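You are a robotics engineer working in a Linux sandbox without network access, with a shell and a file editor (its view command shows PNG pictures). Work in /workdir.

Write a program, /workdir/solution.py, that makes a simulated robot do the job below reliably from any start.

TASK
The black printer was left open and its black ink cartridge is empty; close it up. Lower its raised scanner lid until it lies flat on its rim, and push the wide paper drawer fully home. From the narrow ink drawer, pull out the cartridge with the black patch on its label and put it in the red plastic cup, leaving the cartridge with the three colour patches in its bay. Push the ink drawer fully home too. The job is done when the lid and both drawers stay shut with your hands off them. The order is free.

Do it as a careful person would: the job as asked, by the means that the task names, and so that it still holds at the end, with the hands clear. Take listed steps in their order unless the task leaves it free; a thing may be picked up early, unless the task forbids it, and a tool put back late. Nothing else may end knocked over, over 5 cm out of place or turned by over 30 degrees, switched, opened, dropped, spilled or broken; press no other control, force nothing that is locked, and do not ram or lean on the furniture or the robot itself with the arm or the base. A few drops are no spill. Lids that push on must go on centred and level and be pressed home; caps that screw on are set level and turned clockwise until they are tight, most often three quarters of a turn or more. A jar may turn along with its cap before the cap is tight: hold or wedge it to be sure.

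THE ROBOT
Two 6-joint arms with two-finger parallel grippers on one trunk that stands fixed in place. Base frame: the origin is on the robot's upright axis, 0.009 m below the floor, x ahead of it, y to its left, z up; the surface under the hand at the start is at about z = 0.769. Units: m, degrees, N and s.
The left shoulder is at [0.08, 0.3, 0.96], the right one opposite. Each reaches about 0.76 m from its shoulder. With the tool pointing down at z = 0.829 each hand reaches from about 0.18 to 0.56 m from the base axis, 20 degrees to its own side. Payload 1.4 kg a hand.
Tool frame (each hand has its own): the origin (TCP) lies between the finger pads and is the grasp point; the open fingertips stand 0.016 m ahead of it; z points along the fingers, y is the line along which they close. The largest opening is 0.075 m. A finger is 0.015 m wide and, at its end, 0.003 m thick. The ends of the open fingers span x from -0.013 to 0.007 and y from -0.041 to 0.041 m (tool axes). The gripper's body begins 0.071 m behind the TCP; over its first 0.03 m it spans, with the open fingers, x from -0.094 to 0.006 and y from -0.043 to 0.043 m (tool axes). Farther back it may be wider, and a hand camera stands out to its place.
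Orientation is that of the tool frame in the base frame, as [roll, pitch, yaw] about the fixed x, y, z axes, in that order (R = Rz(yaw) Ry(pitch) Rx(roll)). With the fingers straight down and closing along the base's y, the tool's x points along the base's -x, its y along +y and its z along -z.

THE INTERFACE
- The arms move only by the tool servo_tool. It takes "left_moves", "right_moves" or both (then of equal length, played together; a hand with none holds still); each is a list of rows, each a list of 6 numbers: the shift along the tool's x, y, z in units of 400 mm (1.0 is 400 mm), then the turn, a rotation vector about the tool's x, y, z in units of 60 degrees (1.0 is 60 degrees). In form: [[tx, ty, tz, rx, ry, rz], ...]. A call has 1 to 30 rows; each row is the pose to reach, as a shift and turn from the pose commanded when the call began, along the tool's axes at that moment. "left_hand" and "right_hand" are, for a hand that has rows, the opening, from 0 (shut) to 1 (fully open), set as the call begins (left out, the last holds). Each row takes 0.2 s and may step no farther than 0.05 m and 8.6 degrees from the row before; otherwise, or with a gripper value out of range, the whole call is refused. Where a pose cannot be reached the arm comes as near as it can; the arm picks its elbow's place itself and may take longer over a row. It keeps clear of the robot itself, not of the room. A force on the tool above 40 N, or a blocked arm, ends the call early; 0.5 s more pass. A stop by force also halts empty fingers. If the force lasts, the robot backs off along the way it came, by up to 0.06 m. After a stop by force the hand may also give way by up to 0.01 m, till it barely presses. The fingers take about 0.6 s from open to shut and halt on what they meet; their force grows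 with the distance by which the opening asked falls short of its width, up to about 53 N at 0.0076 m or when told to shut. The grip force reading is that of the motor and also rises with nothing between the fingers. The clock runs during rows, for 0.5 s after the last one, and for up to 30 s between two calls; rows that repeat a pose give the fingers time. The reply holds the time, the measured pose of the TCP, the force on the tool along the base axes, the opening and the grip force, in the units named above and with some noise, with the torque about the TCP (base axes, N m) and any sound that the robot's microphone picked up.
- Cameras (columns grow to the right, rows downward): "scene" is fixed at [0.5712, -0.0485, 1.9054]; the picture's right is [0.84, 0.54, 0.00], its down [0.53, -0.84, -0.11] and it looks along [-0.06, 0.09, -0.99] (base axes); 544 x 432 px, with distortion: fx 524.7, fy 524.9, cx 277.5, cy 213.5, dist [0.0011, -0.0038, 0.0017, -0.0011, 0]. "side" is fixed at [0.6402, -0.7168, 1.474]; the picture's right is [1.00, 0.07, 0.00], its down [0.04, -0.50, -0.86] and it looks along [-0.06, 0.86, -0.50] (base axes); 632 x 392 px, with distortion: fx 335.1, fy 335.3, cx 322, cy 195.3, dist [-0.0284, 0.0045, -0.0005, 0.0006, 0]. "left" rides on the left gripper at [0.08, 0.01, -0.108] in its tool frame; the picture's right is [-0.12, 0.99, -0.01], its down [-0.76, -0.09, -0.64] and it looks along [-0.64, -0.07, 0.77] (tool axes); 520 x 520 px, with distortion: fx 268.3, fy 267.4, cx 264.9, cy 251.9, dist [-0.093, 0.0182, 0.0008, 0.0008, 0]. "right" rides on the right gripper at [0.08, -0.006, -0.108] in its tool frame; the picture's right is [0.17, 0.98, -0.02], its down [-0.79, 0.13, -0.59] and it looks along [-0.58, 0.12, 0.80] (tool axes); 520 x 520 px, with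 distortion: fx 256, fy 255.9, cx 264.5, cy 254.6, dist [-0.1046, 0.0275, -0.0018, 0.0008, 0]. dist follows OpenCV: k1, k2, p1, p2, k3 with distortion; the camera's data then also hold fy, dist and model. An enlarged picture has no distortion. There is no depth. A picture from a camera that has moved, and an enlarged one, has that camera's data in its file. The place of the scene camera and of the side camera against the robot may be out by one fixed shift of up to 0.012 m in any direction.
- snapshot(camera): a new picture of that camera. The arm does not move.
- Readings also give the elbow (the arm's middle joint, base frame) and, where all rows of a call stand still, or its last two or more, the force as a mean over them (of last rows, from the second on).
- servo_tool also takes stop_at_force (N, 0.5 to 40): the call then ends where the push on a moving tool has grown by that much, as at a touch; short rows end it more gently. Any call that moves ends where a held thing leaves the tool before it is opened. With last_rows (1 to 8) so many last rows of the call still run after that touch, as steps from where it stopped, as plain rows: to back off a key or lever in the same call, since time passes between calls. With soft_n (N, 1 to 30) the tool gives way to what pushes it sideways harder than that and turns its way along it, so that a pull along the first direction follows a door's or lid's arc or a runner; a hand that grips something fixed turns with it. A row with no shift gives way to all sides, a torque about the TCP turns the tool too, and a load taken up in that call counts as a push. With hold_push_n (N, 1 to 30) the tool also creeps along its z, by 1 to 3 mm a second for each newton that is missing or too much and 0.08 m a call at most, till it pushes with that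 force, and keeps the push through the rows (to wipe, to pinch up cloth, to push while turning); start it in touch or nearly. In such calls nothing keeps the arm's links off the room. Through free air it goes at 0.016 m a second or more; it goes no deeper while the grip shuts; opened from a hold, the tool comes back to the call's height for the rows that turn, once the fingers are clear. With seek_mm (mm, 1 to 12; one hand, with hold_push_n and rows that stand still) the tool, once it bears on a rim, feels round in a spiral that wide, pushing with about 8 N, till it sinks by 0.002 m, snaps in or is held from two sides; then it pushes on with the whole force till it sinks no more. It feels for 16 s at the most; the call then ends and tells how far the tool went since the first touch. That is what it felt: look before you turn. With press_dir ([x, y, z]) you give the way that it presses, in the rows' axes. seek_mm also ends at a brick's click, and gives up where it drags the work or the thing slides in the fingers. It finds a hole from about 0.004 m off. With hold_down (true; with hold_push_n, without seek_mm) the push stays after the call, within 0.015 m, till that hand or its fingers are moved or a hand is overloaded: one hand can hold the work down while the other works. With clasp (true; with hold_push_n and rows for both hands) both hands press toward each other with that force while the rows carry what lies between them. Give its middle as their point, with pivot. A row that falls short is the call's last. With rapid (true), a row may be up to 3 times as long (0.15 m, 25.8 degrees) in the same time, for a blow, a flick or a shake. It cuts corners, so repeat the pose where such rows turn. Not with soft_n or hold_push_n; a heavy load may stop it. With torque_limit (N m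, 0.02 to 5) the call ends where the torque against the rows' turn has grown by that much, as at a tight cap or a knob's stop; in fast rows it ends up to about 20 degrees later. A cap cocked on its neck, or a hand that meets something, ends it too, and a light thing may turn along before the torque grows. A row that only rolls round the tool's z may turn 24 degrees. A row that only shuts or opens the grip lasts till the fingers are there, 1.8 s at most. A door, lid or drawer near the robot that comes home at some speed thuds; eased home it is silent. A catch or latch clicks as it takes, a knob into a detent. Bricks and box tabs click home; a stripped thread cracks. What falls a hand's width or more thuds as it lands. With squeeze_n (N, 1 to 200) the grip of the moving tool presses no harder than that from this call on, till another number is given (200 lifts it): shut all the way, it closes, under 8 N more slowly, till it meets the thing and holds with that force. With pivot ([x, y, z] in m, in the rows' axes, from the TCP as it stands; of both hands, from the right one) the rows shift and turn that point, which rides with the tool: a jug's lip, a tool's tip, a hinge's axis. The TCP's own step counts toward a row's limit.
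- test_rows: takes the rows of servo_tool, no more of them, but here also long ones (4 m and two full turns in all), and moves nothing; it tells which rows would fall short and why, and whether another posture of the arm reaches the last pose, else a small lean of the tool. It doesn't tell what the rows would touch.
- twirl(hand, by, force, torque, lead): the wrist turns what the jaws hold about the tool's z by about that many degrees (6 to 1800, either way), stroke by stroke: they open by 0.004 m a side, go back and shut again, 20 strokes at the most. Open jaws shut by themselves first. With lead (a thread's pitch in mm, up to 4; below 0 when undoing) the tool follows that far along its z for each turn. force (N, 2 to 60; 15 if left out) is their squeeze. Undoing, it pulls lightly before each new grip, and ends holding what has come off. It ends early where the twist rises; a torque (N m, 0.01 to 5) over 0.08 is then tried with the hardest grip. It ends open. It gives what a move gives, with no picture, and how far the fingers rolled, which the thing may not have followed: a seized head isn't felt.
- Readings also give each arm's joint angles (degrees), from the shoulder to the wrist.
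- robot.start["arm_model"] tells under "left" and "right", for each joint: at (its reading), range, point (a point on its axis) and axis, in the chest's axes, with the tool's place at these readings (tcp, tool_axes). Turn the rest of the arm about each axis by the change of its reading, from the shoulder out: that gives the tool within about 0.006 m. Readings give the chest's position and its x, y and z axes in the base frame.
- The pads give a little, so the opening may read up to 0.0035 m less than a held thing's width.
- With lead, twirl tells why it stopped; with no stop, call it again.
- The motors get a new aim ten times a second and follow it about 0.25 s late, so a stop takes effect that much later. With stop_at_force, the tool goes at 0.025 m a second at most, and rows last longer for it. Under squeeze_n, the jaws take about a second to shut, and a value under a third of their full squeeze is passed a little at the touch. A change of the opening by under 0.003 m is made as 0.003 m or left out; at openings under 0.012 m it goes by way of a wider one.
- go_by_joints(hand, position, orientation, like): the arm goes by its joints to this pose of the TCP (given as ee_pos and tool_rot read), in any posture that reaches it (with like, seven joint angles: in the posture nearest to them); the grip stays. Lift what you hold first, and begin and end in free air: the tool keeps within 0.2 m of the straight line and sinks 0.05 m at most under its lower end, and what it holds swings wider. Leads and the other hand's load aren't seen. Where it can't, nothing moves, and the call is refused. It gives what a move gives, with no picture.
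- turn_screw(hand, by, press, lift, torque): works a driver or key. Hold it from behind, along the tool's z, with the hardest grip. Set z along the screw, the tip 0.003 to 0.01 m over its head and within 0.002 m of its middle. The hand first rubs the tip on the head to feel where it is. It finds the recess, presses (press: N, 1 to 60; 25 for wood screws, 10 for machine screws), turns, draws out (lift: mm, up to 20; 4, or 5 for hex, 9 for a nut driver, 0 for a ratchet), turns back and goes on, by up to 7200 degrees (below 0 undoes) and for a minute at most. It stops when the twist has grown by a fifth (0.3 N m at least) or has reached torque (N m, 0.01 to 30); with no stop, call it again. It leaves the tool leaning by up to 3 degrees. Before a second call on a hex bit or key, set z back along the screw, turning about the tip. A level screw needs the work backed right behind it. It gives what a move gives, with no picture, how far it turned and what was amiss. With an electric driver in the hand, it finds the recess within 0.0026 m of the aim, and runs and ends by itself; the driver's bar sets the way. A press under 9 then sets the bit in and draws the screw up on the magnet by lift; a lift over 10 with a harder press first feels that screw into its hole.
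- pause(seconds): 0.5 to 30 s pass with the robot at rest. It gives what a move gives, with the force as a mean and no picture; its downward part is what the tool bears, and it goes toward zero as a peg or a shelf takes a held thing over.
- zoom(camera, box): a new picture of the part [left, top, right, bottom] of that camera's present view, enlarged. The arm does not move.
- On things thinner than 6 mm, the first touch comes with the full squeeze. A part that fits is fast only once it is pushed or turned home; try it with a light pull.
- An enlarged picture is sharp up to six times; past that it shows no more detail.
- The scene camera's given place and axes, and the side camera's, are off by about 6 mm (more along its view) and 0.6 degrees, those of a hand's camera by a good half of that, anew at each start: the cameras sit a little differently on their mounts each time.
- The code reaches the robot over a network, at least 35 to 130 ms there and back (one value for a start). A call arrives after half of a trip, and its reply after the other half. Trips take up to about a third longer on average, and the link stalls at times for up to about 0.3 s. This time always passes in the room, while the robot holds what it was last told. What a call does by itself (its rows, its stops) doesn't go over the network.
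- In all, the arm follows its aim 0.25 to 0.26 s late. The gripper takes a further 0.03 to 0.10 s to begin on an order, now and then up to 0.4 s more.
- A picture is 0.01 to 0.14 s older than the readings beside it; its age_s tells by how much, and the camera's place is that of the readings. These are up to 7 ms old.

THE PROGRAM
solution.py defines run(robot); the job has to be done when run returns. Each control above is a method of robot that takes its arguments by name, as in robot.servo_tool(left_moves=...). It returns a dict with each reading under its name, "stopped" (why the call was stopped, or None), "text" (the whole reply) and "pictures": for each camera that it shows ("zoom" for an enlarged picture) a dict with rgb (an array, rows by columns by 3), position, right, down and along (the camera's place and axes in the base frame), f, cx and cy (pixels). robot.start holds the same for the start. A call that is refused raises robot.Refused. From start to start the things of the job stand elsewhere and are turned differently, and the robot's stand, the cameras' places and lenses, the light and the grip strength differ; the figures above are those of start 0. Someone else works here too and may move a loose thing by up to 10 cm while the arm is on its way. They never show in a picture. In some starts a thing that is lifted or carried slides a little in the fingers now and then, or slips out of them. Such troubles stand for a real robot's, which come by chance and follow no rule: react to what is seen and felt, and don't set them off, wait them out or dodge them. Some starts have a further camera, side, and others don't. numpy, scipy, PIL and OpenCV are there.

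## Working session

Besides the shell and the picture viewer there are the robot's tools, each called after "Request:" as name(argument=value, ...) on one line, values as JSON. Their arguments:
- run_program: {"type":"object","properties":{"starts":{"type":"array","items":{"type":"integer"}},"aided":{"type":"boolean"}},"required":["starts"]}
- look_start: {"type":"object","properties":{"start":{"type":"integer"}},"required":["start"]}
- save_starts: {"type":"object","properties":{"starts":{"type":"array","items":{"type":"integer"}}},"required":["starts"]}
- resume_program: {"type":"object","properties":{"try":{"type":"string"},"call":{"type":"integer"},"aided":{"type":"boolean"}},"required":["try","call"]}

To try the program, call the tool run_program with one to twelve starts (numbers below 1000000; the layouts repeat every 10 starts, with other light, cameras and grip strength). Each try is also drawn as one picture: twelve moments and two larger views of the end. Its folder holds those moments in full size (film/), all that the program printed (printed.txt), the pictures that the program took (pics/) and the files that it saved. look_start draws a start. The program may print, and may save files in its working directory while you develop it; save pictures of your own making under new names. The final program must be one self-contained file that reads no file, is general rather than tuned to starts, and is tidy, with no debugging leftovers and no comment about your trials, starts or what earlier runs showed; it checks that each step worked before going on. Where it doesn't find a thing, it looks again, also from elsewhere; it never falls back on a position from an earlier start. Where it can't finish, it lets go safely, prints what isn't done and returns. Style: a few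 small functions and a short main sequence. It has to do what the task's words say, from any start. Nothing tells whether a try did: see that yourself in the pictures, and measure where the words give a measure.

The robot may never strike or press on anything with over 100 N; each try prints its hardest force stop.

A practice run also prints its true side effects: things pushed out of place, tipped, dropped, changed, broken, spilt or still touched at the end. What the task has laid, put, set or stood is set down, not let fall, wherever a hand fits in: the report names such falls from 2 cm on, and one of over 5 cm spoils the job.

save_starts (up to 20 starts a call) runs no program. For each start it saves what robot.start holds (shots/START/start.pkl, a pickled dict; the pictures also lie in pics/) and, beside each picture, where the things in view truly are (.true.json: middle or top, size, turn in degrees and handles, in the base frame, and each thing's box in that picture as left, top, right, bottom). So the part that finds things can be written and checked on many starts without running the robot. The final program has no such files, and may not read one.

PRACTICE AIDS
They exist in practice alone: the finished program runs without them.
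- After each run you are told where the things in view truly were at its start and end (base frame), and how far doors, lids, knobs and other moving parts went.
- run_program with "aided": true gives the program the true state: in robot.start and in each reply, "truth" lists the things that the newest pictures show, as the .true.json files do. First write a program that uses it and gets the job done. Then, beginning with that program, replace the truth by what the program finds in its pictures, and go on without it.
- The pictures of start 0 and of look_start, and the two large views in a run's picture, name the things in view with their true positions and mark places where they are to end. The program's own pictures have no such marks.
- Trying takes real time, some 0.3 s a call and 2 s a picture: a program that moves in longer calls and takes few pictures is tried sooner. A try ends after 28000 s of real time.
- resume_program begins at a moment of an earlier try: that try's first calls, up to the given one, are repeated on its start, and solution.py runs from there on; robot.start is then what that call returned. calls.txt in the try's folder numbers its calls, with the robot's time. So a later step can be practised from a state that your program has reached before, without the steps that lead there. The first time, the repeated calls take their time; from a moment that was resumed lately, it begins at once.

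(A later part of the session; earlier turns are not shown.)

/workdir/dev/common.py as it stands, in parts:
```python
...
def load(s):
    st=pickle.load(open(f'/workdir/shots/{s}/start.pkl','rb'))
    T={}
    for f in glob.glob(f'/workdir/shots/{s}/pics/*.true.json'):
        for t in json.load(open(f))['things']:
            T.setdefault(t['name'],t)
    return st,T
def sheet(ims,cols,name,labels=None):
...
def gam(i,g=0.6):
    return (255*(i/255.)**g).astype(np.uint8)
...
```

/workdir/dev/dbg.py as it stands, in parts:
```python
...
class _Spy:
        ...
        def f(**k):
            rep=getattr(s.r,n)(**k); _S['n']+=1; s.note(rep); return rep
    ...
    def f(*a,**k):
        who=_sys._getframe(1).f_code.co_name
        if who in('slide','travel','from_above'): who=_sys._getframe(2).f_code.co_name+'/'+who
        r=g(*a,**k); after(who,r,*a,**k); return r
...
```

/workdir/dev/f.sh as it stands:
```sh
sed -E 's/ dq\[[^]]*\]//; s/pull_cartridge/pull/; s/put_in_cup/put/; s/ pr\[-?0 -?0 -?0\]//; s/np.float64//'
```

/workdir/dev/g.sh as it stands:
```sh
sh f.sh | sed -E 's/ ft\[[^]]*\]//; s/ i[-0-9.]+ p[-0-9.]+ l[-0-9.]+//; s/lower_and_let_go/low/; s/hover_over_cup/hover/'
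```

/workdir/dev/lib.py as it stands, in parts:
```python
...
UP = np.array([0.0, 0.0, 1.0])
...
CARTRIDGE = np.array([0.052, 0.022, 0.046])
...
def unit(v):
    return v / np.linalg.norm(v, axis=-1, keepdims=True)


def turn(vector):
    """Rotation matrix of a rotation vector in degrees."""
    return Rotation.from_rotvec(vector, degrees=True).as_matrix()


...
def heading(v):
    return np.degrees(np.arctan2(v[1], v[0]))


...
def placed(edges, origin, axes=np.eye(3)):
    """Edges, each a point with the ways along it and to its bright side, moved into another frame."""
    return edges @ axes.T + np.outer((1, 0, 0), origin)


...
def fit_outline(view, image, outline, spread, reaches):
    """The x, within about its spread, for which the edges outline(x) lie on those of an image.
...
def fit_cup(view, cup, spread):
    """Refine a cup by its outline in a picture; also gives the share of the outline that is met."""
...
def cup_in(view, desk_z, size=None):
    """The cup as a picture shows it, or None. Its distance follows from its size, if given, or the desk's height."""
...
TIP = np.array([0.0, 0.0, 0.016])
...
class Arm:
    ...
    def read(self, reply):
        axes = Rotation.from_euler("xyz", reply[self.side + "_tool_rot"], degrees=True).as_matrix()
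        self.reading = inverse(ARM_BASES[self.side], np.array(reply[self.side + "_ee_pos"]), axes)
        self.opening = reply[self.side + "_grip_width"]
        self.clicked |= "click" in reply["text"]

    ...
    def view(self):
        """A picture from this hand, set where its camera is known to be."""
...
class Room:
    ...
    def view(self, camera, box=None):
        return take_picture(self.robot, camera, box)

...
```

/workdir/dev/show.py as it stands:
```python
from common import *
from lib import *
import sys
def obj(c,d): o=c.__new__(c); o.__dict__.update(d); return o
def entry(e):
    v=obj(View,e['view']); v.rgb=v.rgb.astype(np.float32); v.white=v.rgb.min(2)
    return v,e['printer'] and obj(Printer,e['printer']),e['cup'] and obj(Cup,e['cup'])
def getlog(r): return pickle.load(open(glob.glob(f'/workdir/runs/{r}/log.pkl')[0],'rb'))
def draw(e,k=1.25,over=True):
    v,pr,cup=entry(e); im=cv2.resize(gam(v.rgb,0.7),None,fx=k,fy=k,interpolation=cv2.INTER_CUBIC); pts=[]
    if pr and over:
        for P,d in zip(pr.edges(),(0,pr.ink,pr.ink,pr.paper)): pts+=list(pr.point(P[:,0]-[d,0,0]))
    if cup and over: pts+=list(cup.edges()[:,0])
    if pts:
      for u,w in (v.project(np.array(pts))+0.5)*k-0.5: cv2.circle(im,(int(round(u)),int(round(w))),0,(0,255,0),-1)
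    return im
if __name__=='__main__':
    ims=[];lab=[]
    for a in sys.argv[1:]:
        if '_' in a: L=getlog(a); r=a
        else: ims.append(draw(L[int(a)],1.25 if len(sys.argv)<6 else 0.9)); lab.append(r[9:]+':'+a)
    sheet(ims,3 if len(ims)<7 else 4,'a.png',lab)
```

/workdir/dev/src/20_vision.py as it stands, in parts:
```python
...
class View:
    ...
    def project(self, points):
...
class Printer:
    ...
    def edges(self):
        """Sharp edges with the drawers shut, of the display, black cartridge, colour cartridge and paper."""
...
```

View /workdir/tmp/a.png

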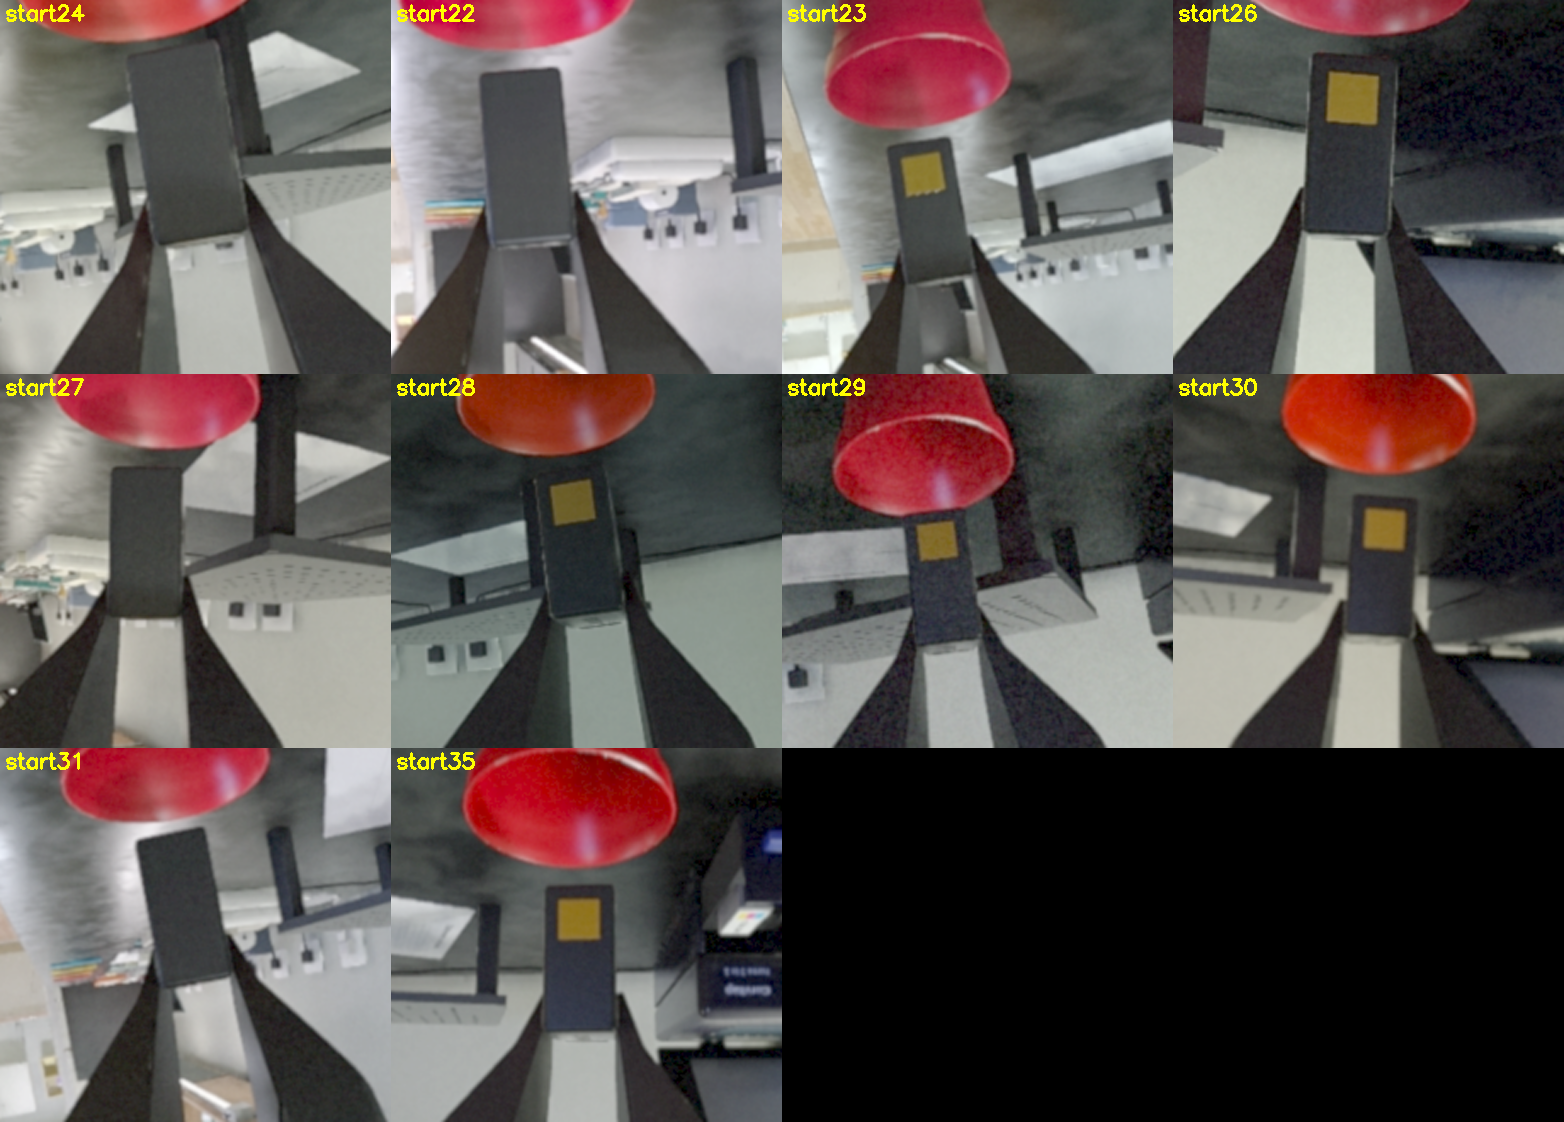

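```bash
cd /workdir/dev && cat > cen.py <<'EOF'
import sys,glob,re
from show import *
for r in sys.argv[1:]:
  for d in sorted(glob.glob(f'/workdir/runs/{r}')):
    L=open(d+'/out.txt').read().split('\n'); o=[]; c=None
    for l in L:
        m=re.search(r' c\[([^]]*)\] t(\d+) cup\[([^]]*)\]',l)
        if m: c=np.array([float(x) for x in m[1].split()]); t=int(m[2]); k=np.array([float(x) for x in m[3].split()])
        tp=re.search(r'tip\[([^]]*)\]',l)
        if tp and 'pull_cartridge' in l and c[2]<46: z0=c[2]-float(tp[1].split()[2])
        if tp and ('lower_and' in l): o.append((c-k,t,c[2]-float(tp[1].split()[2])))
    if not o: continue
    E=[e for e in getlog(d.split('/')[-1]) if 'cup_under' in e['who']][-1]
    pr=obj(Printer,E['printer']); h=pr.axes.T@E['pose'][1][:,2]; R=turn(UP*heading(h))
    print(d[-11:],'dz %.0f'%(o[0][2]-z0),' '.join('[%.0f %.0f %.0f]t%d'%(*(x@R),t) for x,t,_ in o))
EOF
python3 cen.py '02[01]_*' '014*'; grep -h -A3 "sizes\|\"size\"" ../shots/0/pics/000_scene.true.json | head -3; python3 - <<'EOF'
import sys; sys.path.insert(0,'/workdir/dev')
from common import *
for s in range(20):
    st,T=load(s); print(s,T['black ink cartridge']['size'],T.get('plastic cup',{}).get('size'),'side' in st['pictures'])
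EOF
```

```text
020_start24 dz 1 [-6 -3 62]t1 [-4 -2 52]t1 [-2 -1 41]t1 [-1 -1 32]t1 [1 -1 23]t1 [0 0 23]t2 [0 0 23]t2
021_start22 dz -3 [-2 -1 61]t1 [-2 -1 51]t1 [-2 -1 40]t1 [-2 -1 32]t1 [-1 0 25]t1 [0 0 19]t1 [0 0 19]t1
021_start23 dz -2 [-1 1 61]t2 [-1 1 52]t2 [-1 1 40]t2 [-1 1 32]t2 [-1 1 24]t2 [1 1 17]t5 [1 1 17]t4
021_start26 dz 3 [-4 -1 61]t1 [-5 -0 51]t1 [-3 -1 42]t1 [-3 0 32]t1 [-1 0 25]t1 [0 1 19]t0 [0 1 19]t0
021_start27 dz 0 [-2 0 62]t1 [-2 0 52]t1 [-2 0 42]t1 [-2 0 33]t1 [-1 1 26]t1 [0 0 19]t1 [0 0 19]t1
021_start28 dz 0 [-6 -1 63]t1 [-5 -2 54]t1 [-3 -1 43]t1 [-2 -0 34]t1 [1 0 26]t1 [0 0 25]t0 [0 0 25]t0
021_start29 dz -1 [-5 -2 62]t1 [-5 -2 53]t1 [-3 -1 43]t1 [-2 -1 35]t1 [0 0 27]t1 [0 0 21]t1 [0 0 21]t1
021_start30 dz 6 [-2 -2 61]t1 [-2 -2 51]t1 [-1 -2 42]t1 [-1 -3 32]t1 [-0 -2 25]t1 [-0 -1 22]t2 [-0 -1 22]t2
021_start31 dz -5 [-4 -1 64]t2 [-3 -1 54]t1 [-4 -0 42]t2 [-4 -1 33]t1 [-2 -0 26]t1 [0 0 13]t1 [0 0 13]t1
021_start35 dz 1 [-1 -1 65]t0 [0 0 54]t0 [-1 0 45]t0 [-1 0 36]t0 [0 1 28]t0 [-1 0 18]t2 [0 1 18]t3
{"time_s": 0.0, "things": [{"name": "printer scanner lid", "centre": [0.826, 0.171, 0.982], "handles": [[0.686, 0.168, 1.057]], "moves": "turns", "axis": [-0.02, 1.0, 0.0], "pivot": [0.969, 0.174, 0.904], "now": 28.0, "shut_open": [0.0, 70.0], "box": [346, 94, 555, 372]}, {"name": "printer paper drawer", "centre": [0.707, 0.168, 0.779], "handles": [[0.545, 0.165, 0.783]], "moves": "slides", "axis": [-1.0, -0.02, 0.0], "now": 0.08, "shut_open": [0.0, 0.29], "box": [297, 134, 373, 250]}, {"name": "black ink cartridge", "centre": [0.606, 0.025, 0.812], "size": [0.022, 0.052, 0.046], "yaw": 91.0, "tilt": 0, "foot_top_z": [0.789, 0.835], "box": [297, 236, 324, 258]}, {"name": "plastic cup", "centre": [0.565, -0.203, 0.803], "size": [0.075, 0.074, 0.068],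 "yaw": 39.0, "tilt": 0, "foot_top_z": [0.769, 0.837], "box": [214, 313, 252, 352]}, {"name": "printer ink drawer", "centre": [0.611, 0.009, 0.802], "handles": [[0.544, 0.008, 0.809]], "moves": "slides", "axis": [-1.0, -0.02, 0.0], "now": 0.0966, "shut_open": [0.0, 0.1], "box": [274, 227, 333, 279]}, {"name": "power adapter", "centre": [0.401, 0.422, 0.707], "size": [0.029, 0.071, 0.065], "yaw": -103.0, "tilt": 0, "foot_top_z": [0.675, 0.74]}, {"name": "printer power key", "centre": [0.623, 0.278, 0.876], "moves": "slides", "axis": [0.41, 0.01, -0.91], "now": -0.0, "shut_open": [0.0, 0.003], "box": [381, 138, 392, 149]}, {"name": "printer copy key", "centre": [0.623, 0.25, 0.876], "moves": "slides", "axis": [0.41, 0.01, -0.91], "now": -0.0, "shut_open": [0.0, 0.003], "box": [374, 150, 385, 160]}, {"name": "printer photo key", "centre": [0.624, 0.222, 0.876], "moves": "slides", "axis": [0.41, 0.01, -0.91], "now": -0.0, "shut_open": [0.0, 0.003], "box": [367, 161, 378, 173]}, {"name": "printer scan key", "centre": [0.625, 0.194, 0.876], "moves": "slides", "axis": [0.41, 0.01, -0.91], "now": -0.0, "shut_open": [0.0, 0.003], "box": [360, 173, 371, 185]}, {"name": "printer test page key", "centre": [0.625, 0.167, 0.876], "moves": "slides", "axis": [0.41, 0.01, -0.91], "now": -0.0, "shut_open": [0.0, 0.003], "box": [353, 185, 364, 196]}, {"name": "printer head clean key", "centre": [0.626, 0.139, 0.876], "moves": "slides", "axis": [0.41, 0.01, -0.91], "now": -0.0, "shut_open": [0.0, 0.003], "box": [346, 197, 357, 209]}, {"name": "black tape roll", "centre": [0.544, 0.503, 0.692], "size": [0.079, 0.079, 0.034], "yaw": 3.0, "tilt": 0, "foot_top_z": [0.675, 0.708], "box": [375, 48, 410, 85]}, {"name": "stack of copy paper", "centre": [0.715, 0.168, 0.784], "size": [0.216, 0.279,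 0.008], "yaw": -89.0, "tilt": 0, "foot_top_z": [0.779, 0.788], "box": [307, 143, 370, 236]}, {"name": "wooden plaque", "centre": [0.421, 0.595, 0.681], "size": [0.209, 0.158, 0.013], "yaw": -93.0, "tilt": 0, "foot_top_z": [0.675, 0.687], "box": [335, -8, 385, 59]}, {"name": "colour ink cartridge", "centre": [0.607, -0.006, 0.812], "size": [0.022, 0.052, 0.046], "yaw": -89.0, "tilt": 0, "foot_top_z": [0.789, 0.835], "box": [290, 249, 317, 271]}]}
0 [0.022, 0.052, 0.046] [0.075, 0.074, 0.068] True
1 [0.022, 0.052, 0.046] [0.08, 0.078, 0.068] True
2 [0.022, 0.052, 0.046] [0.077, 0.075, 0.069] True
3 [0.022, 0.052, 0.046] [0.078, 0.076, 0.068] True
4 [0.022, 0.052, 0.046] [0.076, 0.074, 0.068] True
5 [0.022, 0.052, 0.046] [0.078, 0.076, 0.07] True
6 [0.022, 0.052, 0.046] [0.078, 0.076, 0.07] True
7 [0.022, 0.052, 0.046] [0.077, 0.075, 0.069] True
8 [0.022, 0.052, 0.046] [0.075, 0.073, 0.068] True
9 [0.022, 0.052, 0.046] [0.076, 0.074, 0.071] True
10 [0.022, 0.052, 0.046] [0.075, 0.074, 0.068] True
11 [0.022, 0.052, 0.046] [0.08, 0.078, 0.068] True
12 [0.022, 0.052, 0.046] [0.077, 0.075, 0.069] True
13 [0.022, 0.052, 0.046] [0.078, 0.076, 0.068] True
14 [0.022, 0.052, 0.046] [0.076, 0.074, 0.068] True
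15 [0.022, 0.052, 0.046] [0.078, 0.076, 0.07] True
16 [0.022, 0.052, 0.046] [0.078, 0.076, 0.07] True
17 [0.022, 0.052, 0.046] [0.077, 0.075, 0.069] True
18 [0.022, 0.052, 0.046] [0.075, 0.073, 0.068] True
19 [0.022, 0.052, 0.046] [0.076, 0.074, 0.071] TrueTraceback (most recent call last):
  File "/workdir/dev/cen.py", line 13, in <module>
    E=[e for e in getlog(d.split('/')[-1]) if 'cup_under' in e['who']][-1]
      ~~~~~~~~~~~~~~~~~~~~~~~~~~~~~~~~~~~~~~~~~~~~~~~~~~~~~~~~~~~~~~~~^^^^
IndexError: list index out of range
```

```bash
cd /workdir/dev && for r in 021_start28 020_start24 021_start29 021_start26; do echo == $r; awk '/pull_cartridge tip/{f=1} f{print} /lower_and_let_go/{n++} n==3{exit}' ../runs/$r/out.txt | grep -v "view\|plan \|pull_cartridge/slide" | sh g.sh | cut -c1-130; done
```

```text
== 021_start28
31 l pull tip[-49.7 -140.3 55.5] err[1.0 -1.5 0.0] op21.3 | c[-48 -141 44] t2 cup[-188 -333 34]
37 l hover/travel tip[-193.4 -331.0 141.5] err[-1.3 1.4 -3.0] op21.2 | c[-191 -326 130] t1 cup[-188 -333 34]
  cup ('[-191.8 -336.6 -1.4]', (0.987))
39 l put/slide tip[-197.2 -334.3 124.3] err[-1.5 1.4 -3.8] op21.2 | c[-193 -330 113] t1 cup[-188 -333 34]
  cup ('[-188.5 -333.2 -0.0]', (0.991))
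  above False
  cup ('[-191.8 -336.8 -1.5]', (0.987))
42 l low/slide tip[-195.1 -335.8 108.1] err[-0.6 1.2 -2.9] op21.2 | c[-194 -333 97] t1 cup[-188 -333 34]
43 l low/slide tip[-195.2 -335.9 98.4] err[-0.7 1.1 -2.7] op21.2 | c[-194 -333 88] t1 cup[-189 -332 34]
44 l low/slide tip[-195.4 -335.6 88.2] err[-0.9 1.4 -2.9] op21.2 | c[-194 -333 77] t1 cup[-191 -333 34]
== 020_start24
39 l pull tip[-42.2 -141.2 57.2] err[1.6 -2.4 1.7] op21.2 | c[-40 -141 43] t2 cup[-140 -283 34]
47 l hover/travel tip[-143.6 -277.1 140.2] err[-0.1 2.1 -4.3] op20.8 | c[-140 -276 124] t1 cup[-140 -283 34]
  cup ('[-144.4 -284.6 1.2]', (0.991))
49 l put/slide tip[-144.7 -280.9 131.6] err[2.3 0.7 0.9] op20.8 | c[-140 -280 116] t0 cup[-140 -283 34]
  cup ('[-141.0 -282.3 -0.0]', (0.995))
  above [-1.0 -3.4 -0.0]
51 l put/slide tip[-148.4 -283.9 130.9] err[-0.5 0.4 0.3] op20.8 | c[-144 -282 115] t1 cup[-140 -283 34]
  cup ('[-141.0 -282.3 -0.0]', (0.994))
  above False
  cup ('[-144.9 -284.2 -0.0]', (0.991))
54 l low/slide tip[-148.9 -280.1 110.8] err[-2.0 2.1 -2.8] op20.8 | c[-146 -280 96] t1 cup[-140 -283 34]
55 l low/slide tip[-148.8 -280.6 100.9] err[-1.9 1.6 -2.8] op20.8 | c[-145 -280 86] t1 cup[-141 -282 34]
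56 l low/slide tip[-148.7 -280.6 90.2] err[-1.7 1.7 -3.5] op20.8 | c[-145 -280 75] t1 cup[-143 -281 34]
== 021_start29
35 l pull tip[-42.7 -140.2 56.1] err[1.2 -1.4 0.6] op21.2 | c[-46 -141 43] t1 cup[-83 -402 36]
42 l hover/travel tip[-84.8 -401.1 139.4] err[-2.8 1.9 -5.1] op21.1 | c[-87 -399 124] t2 cup[-83 -402 36]
  cup ('[-85.8 -405.1 6.0]', (1.003))
44 l put/slide tip[-85.3 -404.7 131.1] err[-1.5 0.8 -4.4] op21.1 | c[-87 -402 116] t1 cup[-83 -402 36]
  cup None
  above False
  cup ('[-86.7 -405.7 5.5]', (1.003))
47 l low/slide tip[-85.8 -405.9 113.8] err[-2.5 0.6 -4.7] op21.1 | c[-88 -403 98] t1 cup[-83 -402 36]
48 l low/slide tip[-86.1 -406.0 104.5] err[-2.8 0.5 -4.0] op21.1 | c[-88 -403 89] t1 cup[-83 -402 36]
49 l low/slide tip[-85.9 -406.1 94.3] err[-2.6 0.4 -4.2] op21.1 | c[-88 -403 79] t1 cup[-85 -403 36]
== 021_start26
37 r pull tip[-42.3 -140.0 57.4] err[1.7 -1.2 1.9] op21.1 | c[-46 -141 43] t2 cup[-62 -364 35]
45 r hover/travel tip[-62.0 -364.1 140.6] err[-0.8 -1.0 -4.0] op21.1 | c[-67 -364 129] t1 cup[-62 -364 35]
  cup ('[-61.2 -366.4 -0.9]', (1.024))
47 r put/slide tip[-60.9 -366.0 125.2] err[-1.6 -0.2 -3.4] op21.1 | c[-66 -365 114] t1 cup[-62 -364 35]
  cup None
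  above False
  cup ('[-61.9 -366.7 -1.1]', (1.024))
50 r low/slide tip[-60.7 -366.8 107.7] err[-2.4 -0.6 -3.9] op21.1 | c[-66 -366 96] t1 cup[-62 -364 35]
51 r low/slide tip[-61.6 -366.8 96.7] err[-3.3 -0.6 -5.0] op21.1 | c[-67 -366 86] t1 cup[-62 -364 35]
52 r low/slide tip[-60.9 -366.4 88.2] err[-2.6 -0.2 -3.4] op21.1 | c[-66 -366 77] t1 cup[-63 -364 35]
```

```bash
cd /workdir/dev && cat > t28.py <<'EOF'
from show import *
ims=[];lab=[]
for r in sys.argv[1:]:
  for d in sorted(glob.glob(f'/workdir/runs/{r}')):
    E=[e for e in getlog(d.split('/')[-1]) if 'cup_under' in e['who']]
    e=E[-1]; v,pr,cup=entry(e); c=cup_in(v,pr.origin[2],cup.size)
    px=v.project(c.edges()[:,0]); lo=np.maximum(px.min(0)-12,0).astype(int); hi=(px.max(0)+12).astype(int); k=480/max(hi-lo)
    im=cv2.resize(gam(v.rgb[lo[1]:hi[1],lo[0]:hi[0]],0.7),None,fx=k,fy=k,interpolation=cv2.INTER_CUBIC)
    for u,w in (px-lo+0.5)*k-0.5: cv2.circle(im,(int(round(u)),int(round(w))),1,(0,255,0),-1)
    ims.append(im); lab.append(d[-7:]); print(np.linalg.norm(c.rim-v.place))
sheet(ims[:12],3,'a.png',lab)
EOF
python3 t28.py '020*' '021_start2[2389]' 021_start31
```

```text
0.16519096705601208
0.17699957331452554
0.1767647201078086
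0.17526825989594097
0.1715603509916709
0.16442629481595475
```

View /workdir/tmp/a.png

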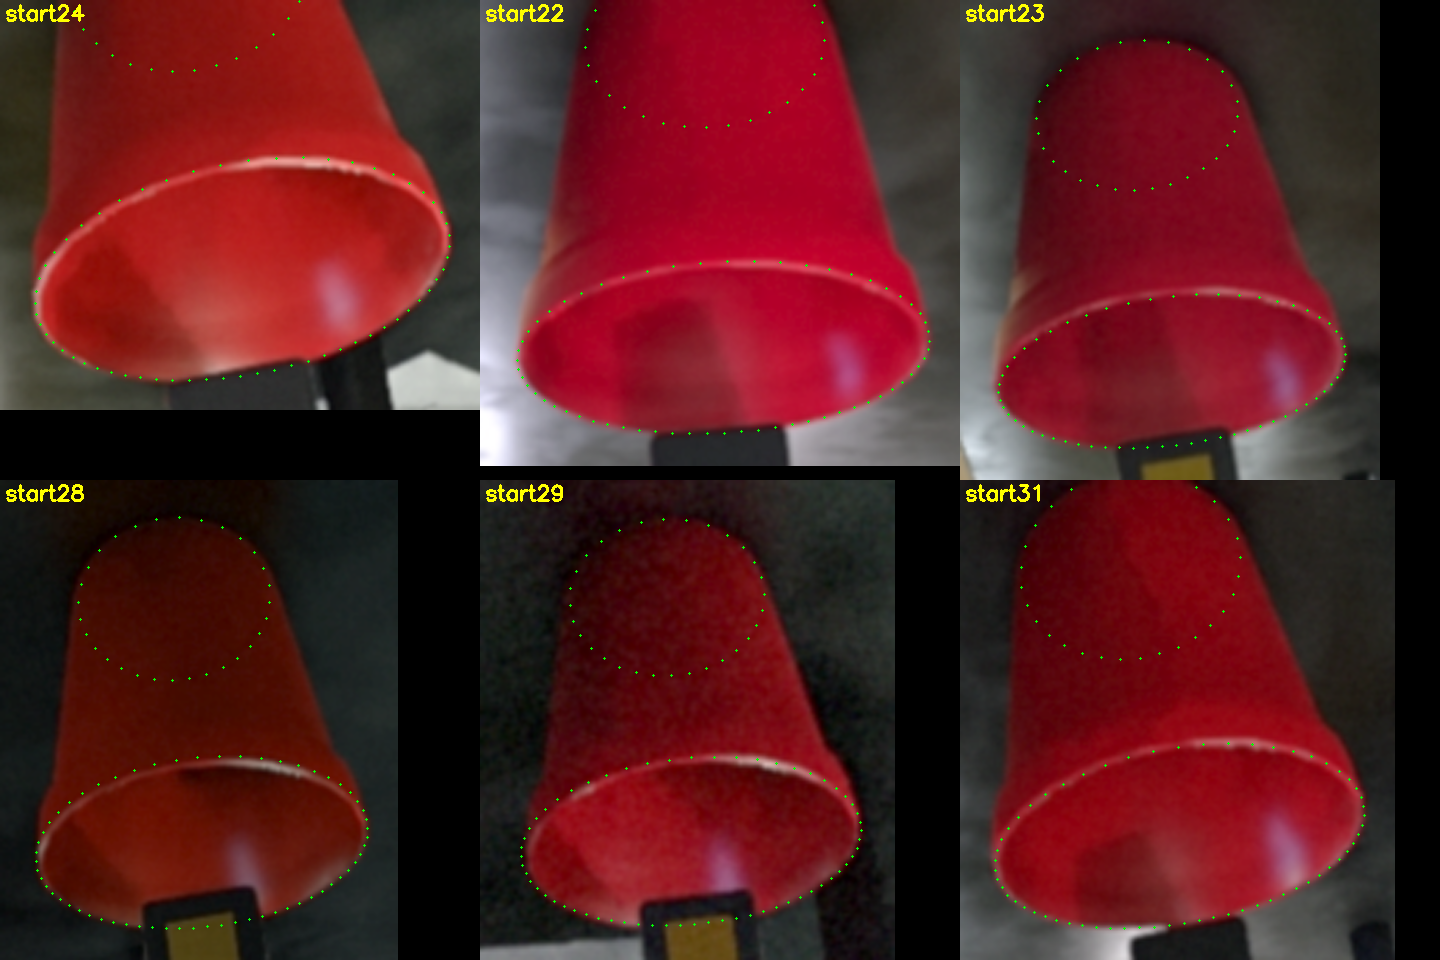

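```bash
cd /workdir/dev && cat > t29.py <<'EOF'
from show import *
import lib
for r in sys.argv[1:]:
  for d in sorted(glob.glob(f'/workdir/runs/{r}')):
    L=getlog(d.split('/')[-1]); E=[e for e in L if 'cup_under' in e['who']]
    z=[e for e in L if e['who']=='cup_views'][0]; vz=entry(z)[0]
    e=E[-1]; v,pr,cup=entry(e); h=unit(e['pose'][1][:,2]*(1,1,0)); o=[]; T=e['T']['plastic cup']
    for fr in (0.024,0.025,0.026,0.027):
        lib.CUP_FOOT_RADIUS=fr; s=cup_in(vz,pr.origin[2]); c=cup_in(v,pr.origin[2],s.size); _,met=fit_cup(v,c,(0.03, 0.03, 0.015, 0.001))
        o.append('%.1f(%.2f)'%((c.rim-s.rim)@h*1e3,met))
    print(d[-7:],*o,'dia %.1f'%(s.radius*2e3),T['size'])
EOF
python3 t29.py '020*' '021*'
```

```text
start24 -1.1(0.65) -1.1(0.65) -0.9(0.64) -1.1(0.63) dia 75.4 [0.076, 0.074, 0.068]
start22 4.9(0.67) 5.2(0.72) 5.5(0.68) 5.4(0.64) dia 76.6 [0.077, 0.075, 0.069]
start23 8.7(0.76) 10.1(0.76) 11.6(0.78) 13.4(0.78) dia 77.1 [0.078, 0.076, 0.068]
start26 0.2(0.59) 0.6(0.61) -0.2(0.59) -0.1(0.59) dia 77.7 [0.078, 0.076, 0.07]
start27 6.7(0.78) 7.3(0.84) 8.1(0.80) 9.9(0.73) dia 76.4 [0.077, 0.075, 0.069]
start28 -2.6(0.76) -1.4(0.82) 0.3(0.82) 2.1(0.68) dia 75.0 [0.075, 0.073, 0.068]
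start29 -2.0(0.65) -0.8(0.75) -0.2(0.75) 1.7(0.71) dia 75.8 [0.076, 0.074, 0.071]
start30 0.1(0.72) 1.5(0.72) 2.9(0.74) 4.7(0.72) dia 75.2 [0.075, 0.074, 0.068]
start31 7.8(0.88) 8.9(0.88) 9.8(0.82) 12.5(0.73) dia 79.5 [0.08, 0.078, 0.068]
start35 -5.2(0.92) -3.7(1.00) -2.2(1.00) -0.5(0.90) dia 77.9 [0.078, 0.076, 0.07]
```

```bash
cd /workdir/dev && python3 summ.py 013 | grep -v click | cut -c1-260; grep -c . ../runs/013_start10/out.txt; grep "view" ../runs/013_start10/out.txt | tail -12 | tr '\n' ' '
```

```text
== 013_start10 
   40r pull z44[0 0 -13 1 22] | cup 1[-90 -368 34] 58[-93 -369 34]
== 013_start11 
   34r pull z43[3 -1 -13 1 21] 41r put_ z143[1 5 -4 2 21] | cup 1[-170 -455 34]
== 013_start12 
   40l pull z43[2 0 -13 1 22] | cup 1[-208 -425 34] 54[-210 -422 34] 57[-210 -419 34]
== 013_start13 
   35l pull z43[2 0 -13 1 21] 46l put_ z94[3 5 -14 1 21] | cup 1[-214 -220 34]
   35l pull z43[4 0 -14 2 21] | cup 1[-140 -283 34] 49[-143 -281 34] 51[-146 -279 34]
== 013_start16 
   34r pull z43[-3 0 -13 1 21] 46r put_ z97[-3 2 -8 1 21] | cup 1[-62 -364 35] 54[-65 -364 35]
== 013_start17 
   35l pull z43[2 0 -14 1 21] | cup 1[-89 -347 34] 48[-92 -343 34]
== 013_start18 paper the left arm has no free way
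   28l pull z44[3 -2 -12 2 21] 35l put_ z134[2 3 -11 1 21] | cup 1[-188 -333 34] 44[-191 -331 34]
184
  view 7 sight_printer left   view 8 sight_printer left   view 9 sight_printer right   view 10 sight_printer right   view 11 sight_printer right   view 12 sight_printer right   view 13 sight_printer right   view 14 put_in_cup right   view 15 put_in_cup right   view 16 put_in_cup right   view 17 run scene   view 18 run scene 
```

```bash
cd /workdir/dev && cat > t30.py <<'EOF'
from show import *
import lib
lib.CUP_FOOT_RADIUS=0.0255
def box_outline(size, eye):
    rows = []
    for a, b in itertools.permutations(np.vstack([np.eye(3), -np.eye(3)]), 2):
        if a @ b == 0 and a @ eye > abs(a) @ size / 2 and b @ eye < abs(b) @ size / 2:
            rows += [((a + b + t * np.cross(a, b)) * size / 2, np.cross(a, b), a + b) for t in np.linspace(-0.85, 0.85, 25)]
    return np.array(rows)
def against(view, middle, axes, size):
    edges = box_outline(size, (view.place - middle) @ axes)
    red = np.maximum(view.rgb[..., 0] - 1.6 * view.rgb[..., 1], 0)
    x, met = fit_outline(view, red, lambda x: placed(edges, middle + x, axes), (0.01, 0.01, 0.01), (0.014, 0.007, 0.003, 0.001))
    return middle + x, met, placed(edges, middle + x, axes)
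ims=[];lab=[]
for r in sys.argv[1:]:
  for d in sorted(glob.glob(f'/workdir/runs/{r}')):
    L=getlog(d.split('/')[-1]); E=[e for e in L if e['who'] in('cup_under','put_in_cup') and e['pose'] is not None]
    for e in E[1:]:
        v,pr,cup=entry(e); p,R=e['pose']; T=e['T']; A=turn(UP*heading(R[:,2]))
        true=(np.array(T['black ink cartridge']['centre'])-T['plastic cup']['centre'])@A
        c=cup_in(v,pr.origin[2],cup.size)
        guess=p+R@TIP-0.0125*UP
        m,met,ed=against(v,guess,A,CARTRIDGE)
        if c is None: print(d[-11:],'no cup'); continue
        est=(m-(c.rim+c.foot)/2)@A
        print(d[-11:],'true',(true*1e3).round(),'err',((est-true)*1e3).round(1),'met',np.nansum(met.reshape(-1,25),1),'cupmet %.2f'%fit_cup(v,c,(0.03, 0.03, 0.015, 0.001))[1])
        px=v.project(ed[:,0]); lo=np.maximum(px.min(0)-25,0).astype(int); hi=(px.max(0)+25).astype(int); k=380/max(hi-lo)
        im=cv2.resize(gam(v.rgb[lo[1]:hi[1],lo[0]:hi[0]],0.7),None,fx=k,fy=k,interpolation=cv2.INTER_CUBIC)
        for (u,w),mm in zip((px-lo+0.5)*k-0.5,met): cv2.circle(im,(int(round(u)),int(round(w))),1,(0,255,0) if mm==1 else (0,0,255),-1)
        ims.append(im); lab.append(d[-7:])
sheet(ims[:15],5,'a.png',lab)
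EOF
python3 t30.py '01[23]*' '02[01]*'
```

```text
/012_start9 true [-5. -1. 71.] err [ 2.9  0.  -0.6] met [ 0.  0. 12.  0.  1. 24.] cupmet 0.84
/012_start9 true [ 1.  1. 21.] err [ 5.  -0.1 55.6] met [0. 0. 0. 0. 0. 2.] cupmet 0.74
013_start10 true [-4.  1. 68.] err [-0.2  0.4  1.4] met [ 0.  0.  0.  5.  5. 25.] cupmet 0.60
013_start10 true [ 0.  0. 22.] err [ 3.9  1.3 59.9] met [0. 0. 0. 0. 0. 4.] cupmet 0.62
013_start11 true [-5. -0. 68.] err [-4.2  1.5  4.3] met [ 0.  0.  4. 22.  0. 16.] cupmet 0.67
013_start11 true [-4. -1. 11.] err [-1.1 11.2 72.7] met [0. 0. 0. 8. 0. 2.] cupmet 0.82
013_start12 true [-5. -1. 70.] err [-1.3 -0.   1.2] met [ 0. 13.  0.  0.  3. 25.] cupmet 0.84
013_start12 true [ 1. -1. 19.] err [-0.9  1.6 61. ] met [0. 0. 0. 0. 0. 3.] cupmet 0.74
013_start13 true [-2.  1. 69.] err [-3.1  0.1  3.3] met [ 0.  0.  0.  3.  3. 25.] cupmet 0.76
013_start13 true [ 3. -1. 14.] err [-4.2 -9.  67.3] met [ 0.  0.  0.  0.  1. 13.] cupmet 0.84
013_start14 true [-8.  0. 70.] err [0.7 0.4 2.4] met [ 0.  0.  0.  4.  3. 25.] cupmet 0.70
013_start14 true [ 1.  1. 24.] err [-1.3  0.2 56.9] met [0. 0. 0. 0. 0. 1.] cupmet 0.71
013_start16 true [-6.  1. 71.] err [ 2.4  1.  -0.4] met [ 0.  0.  0.  4.  5. 25.] cupmet 0.80
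013_start16 true [-0. -1. 17.] err [ 4.6 -0.3 64. ] met [0. 0. 0. 0. 0. 4.] cupmet 0.86
013_start17 true [-6. -0. 67.] err [0.4 0.2 1.6] met [ 4.  0.  3. 25.] cupmet 0.84
013_start17 true [ 0.  0. 21.] err [ 0.3 -1.4 57.3] met [0. 0. 0. 3.] cupmet 0.78
013_start18 true [-6. -0. 71.] err [ 2.  -0.3  0.4] met [ 0. 14.  0.  0.  5. 25.] cupmet 0.84
013_start18 true [-1.  1. 24.] err [ 0.7  2.  58. ] met [0. 4. 0. 0. 0. 0.] cupmet 0.86
020_start24 true [-3. -3. 81.] err [0.7 0.1 3.1] met [ 0.  0.  0.  0.  0. 19.] cupmet 0.65
021_start22 true [-3. -0. 79.] err [-3.7 -4.1  2.1] met [ 0.  0.  0.  0.  1. 21.] cupmet 0.72
021_start23 true [-3.  2. 77.] err [-4.  -2.   3.3] met [ 0.  0.  0.  0.  0. 25.] cupmet 0.78
021_start26 true [-4. -0. 79.] err [ 4.2  1.  -1.1] met [ 0.  0.  0.  0.  0. 22.] cupmet 0.61
021_start27 true [-2.  0. 80.] err [-4.7 -1.2  2.6] met [ 0.  2.  0.  0.  0. 25.] cupmet 0.82
021_start28 true [-6.  2. 79.] err [-1.8 -0.3  2.7] met [ 0.  5.  0.  0.  1. 22.] cupmet 0.82
021_start29 true [-4. -1. 80.] err [ 1.4  1.  -0.9] met [ 0.  0.  0.  2.  1. 25.] cupmet 0.80
021_start30 true [-1.  0. 79.] err [-2.4  1.7  2. ] met [ 0.  0.  0.  0.  0. 24.] cupmet 0.76
021_start31 true [-7. -1. 78.] err [-3.1 -0.2  2. ] met [ 0.  0.  0.  1.  0. 25.] cupmet 0.76
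021_start31 true [-1. -1. 81.] err [-2.6  0.2  2.5] met [ 0.  0.  0. 15.] cupmet 0.86
```

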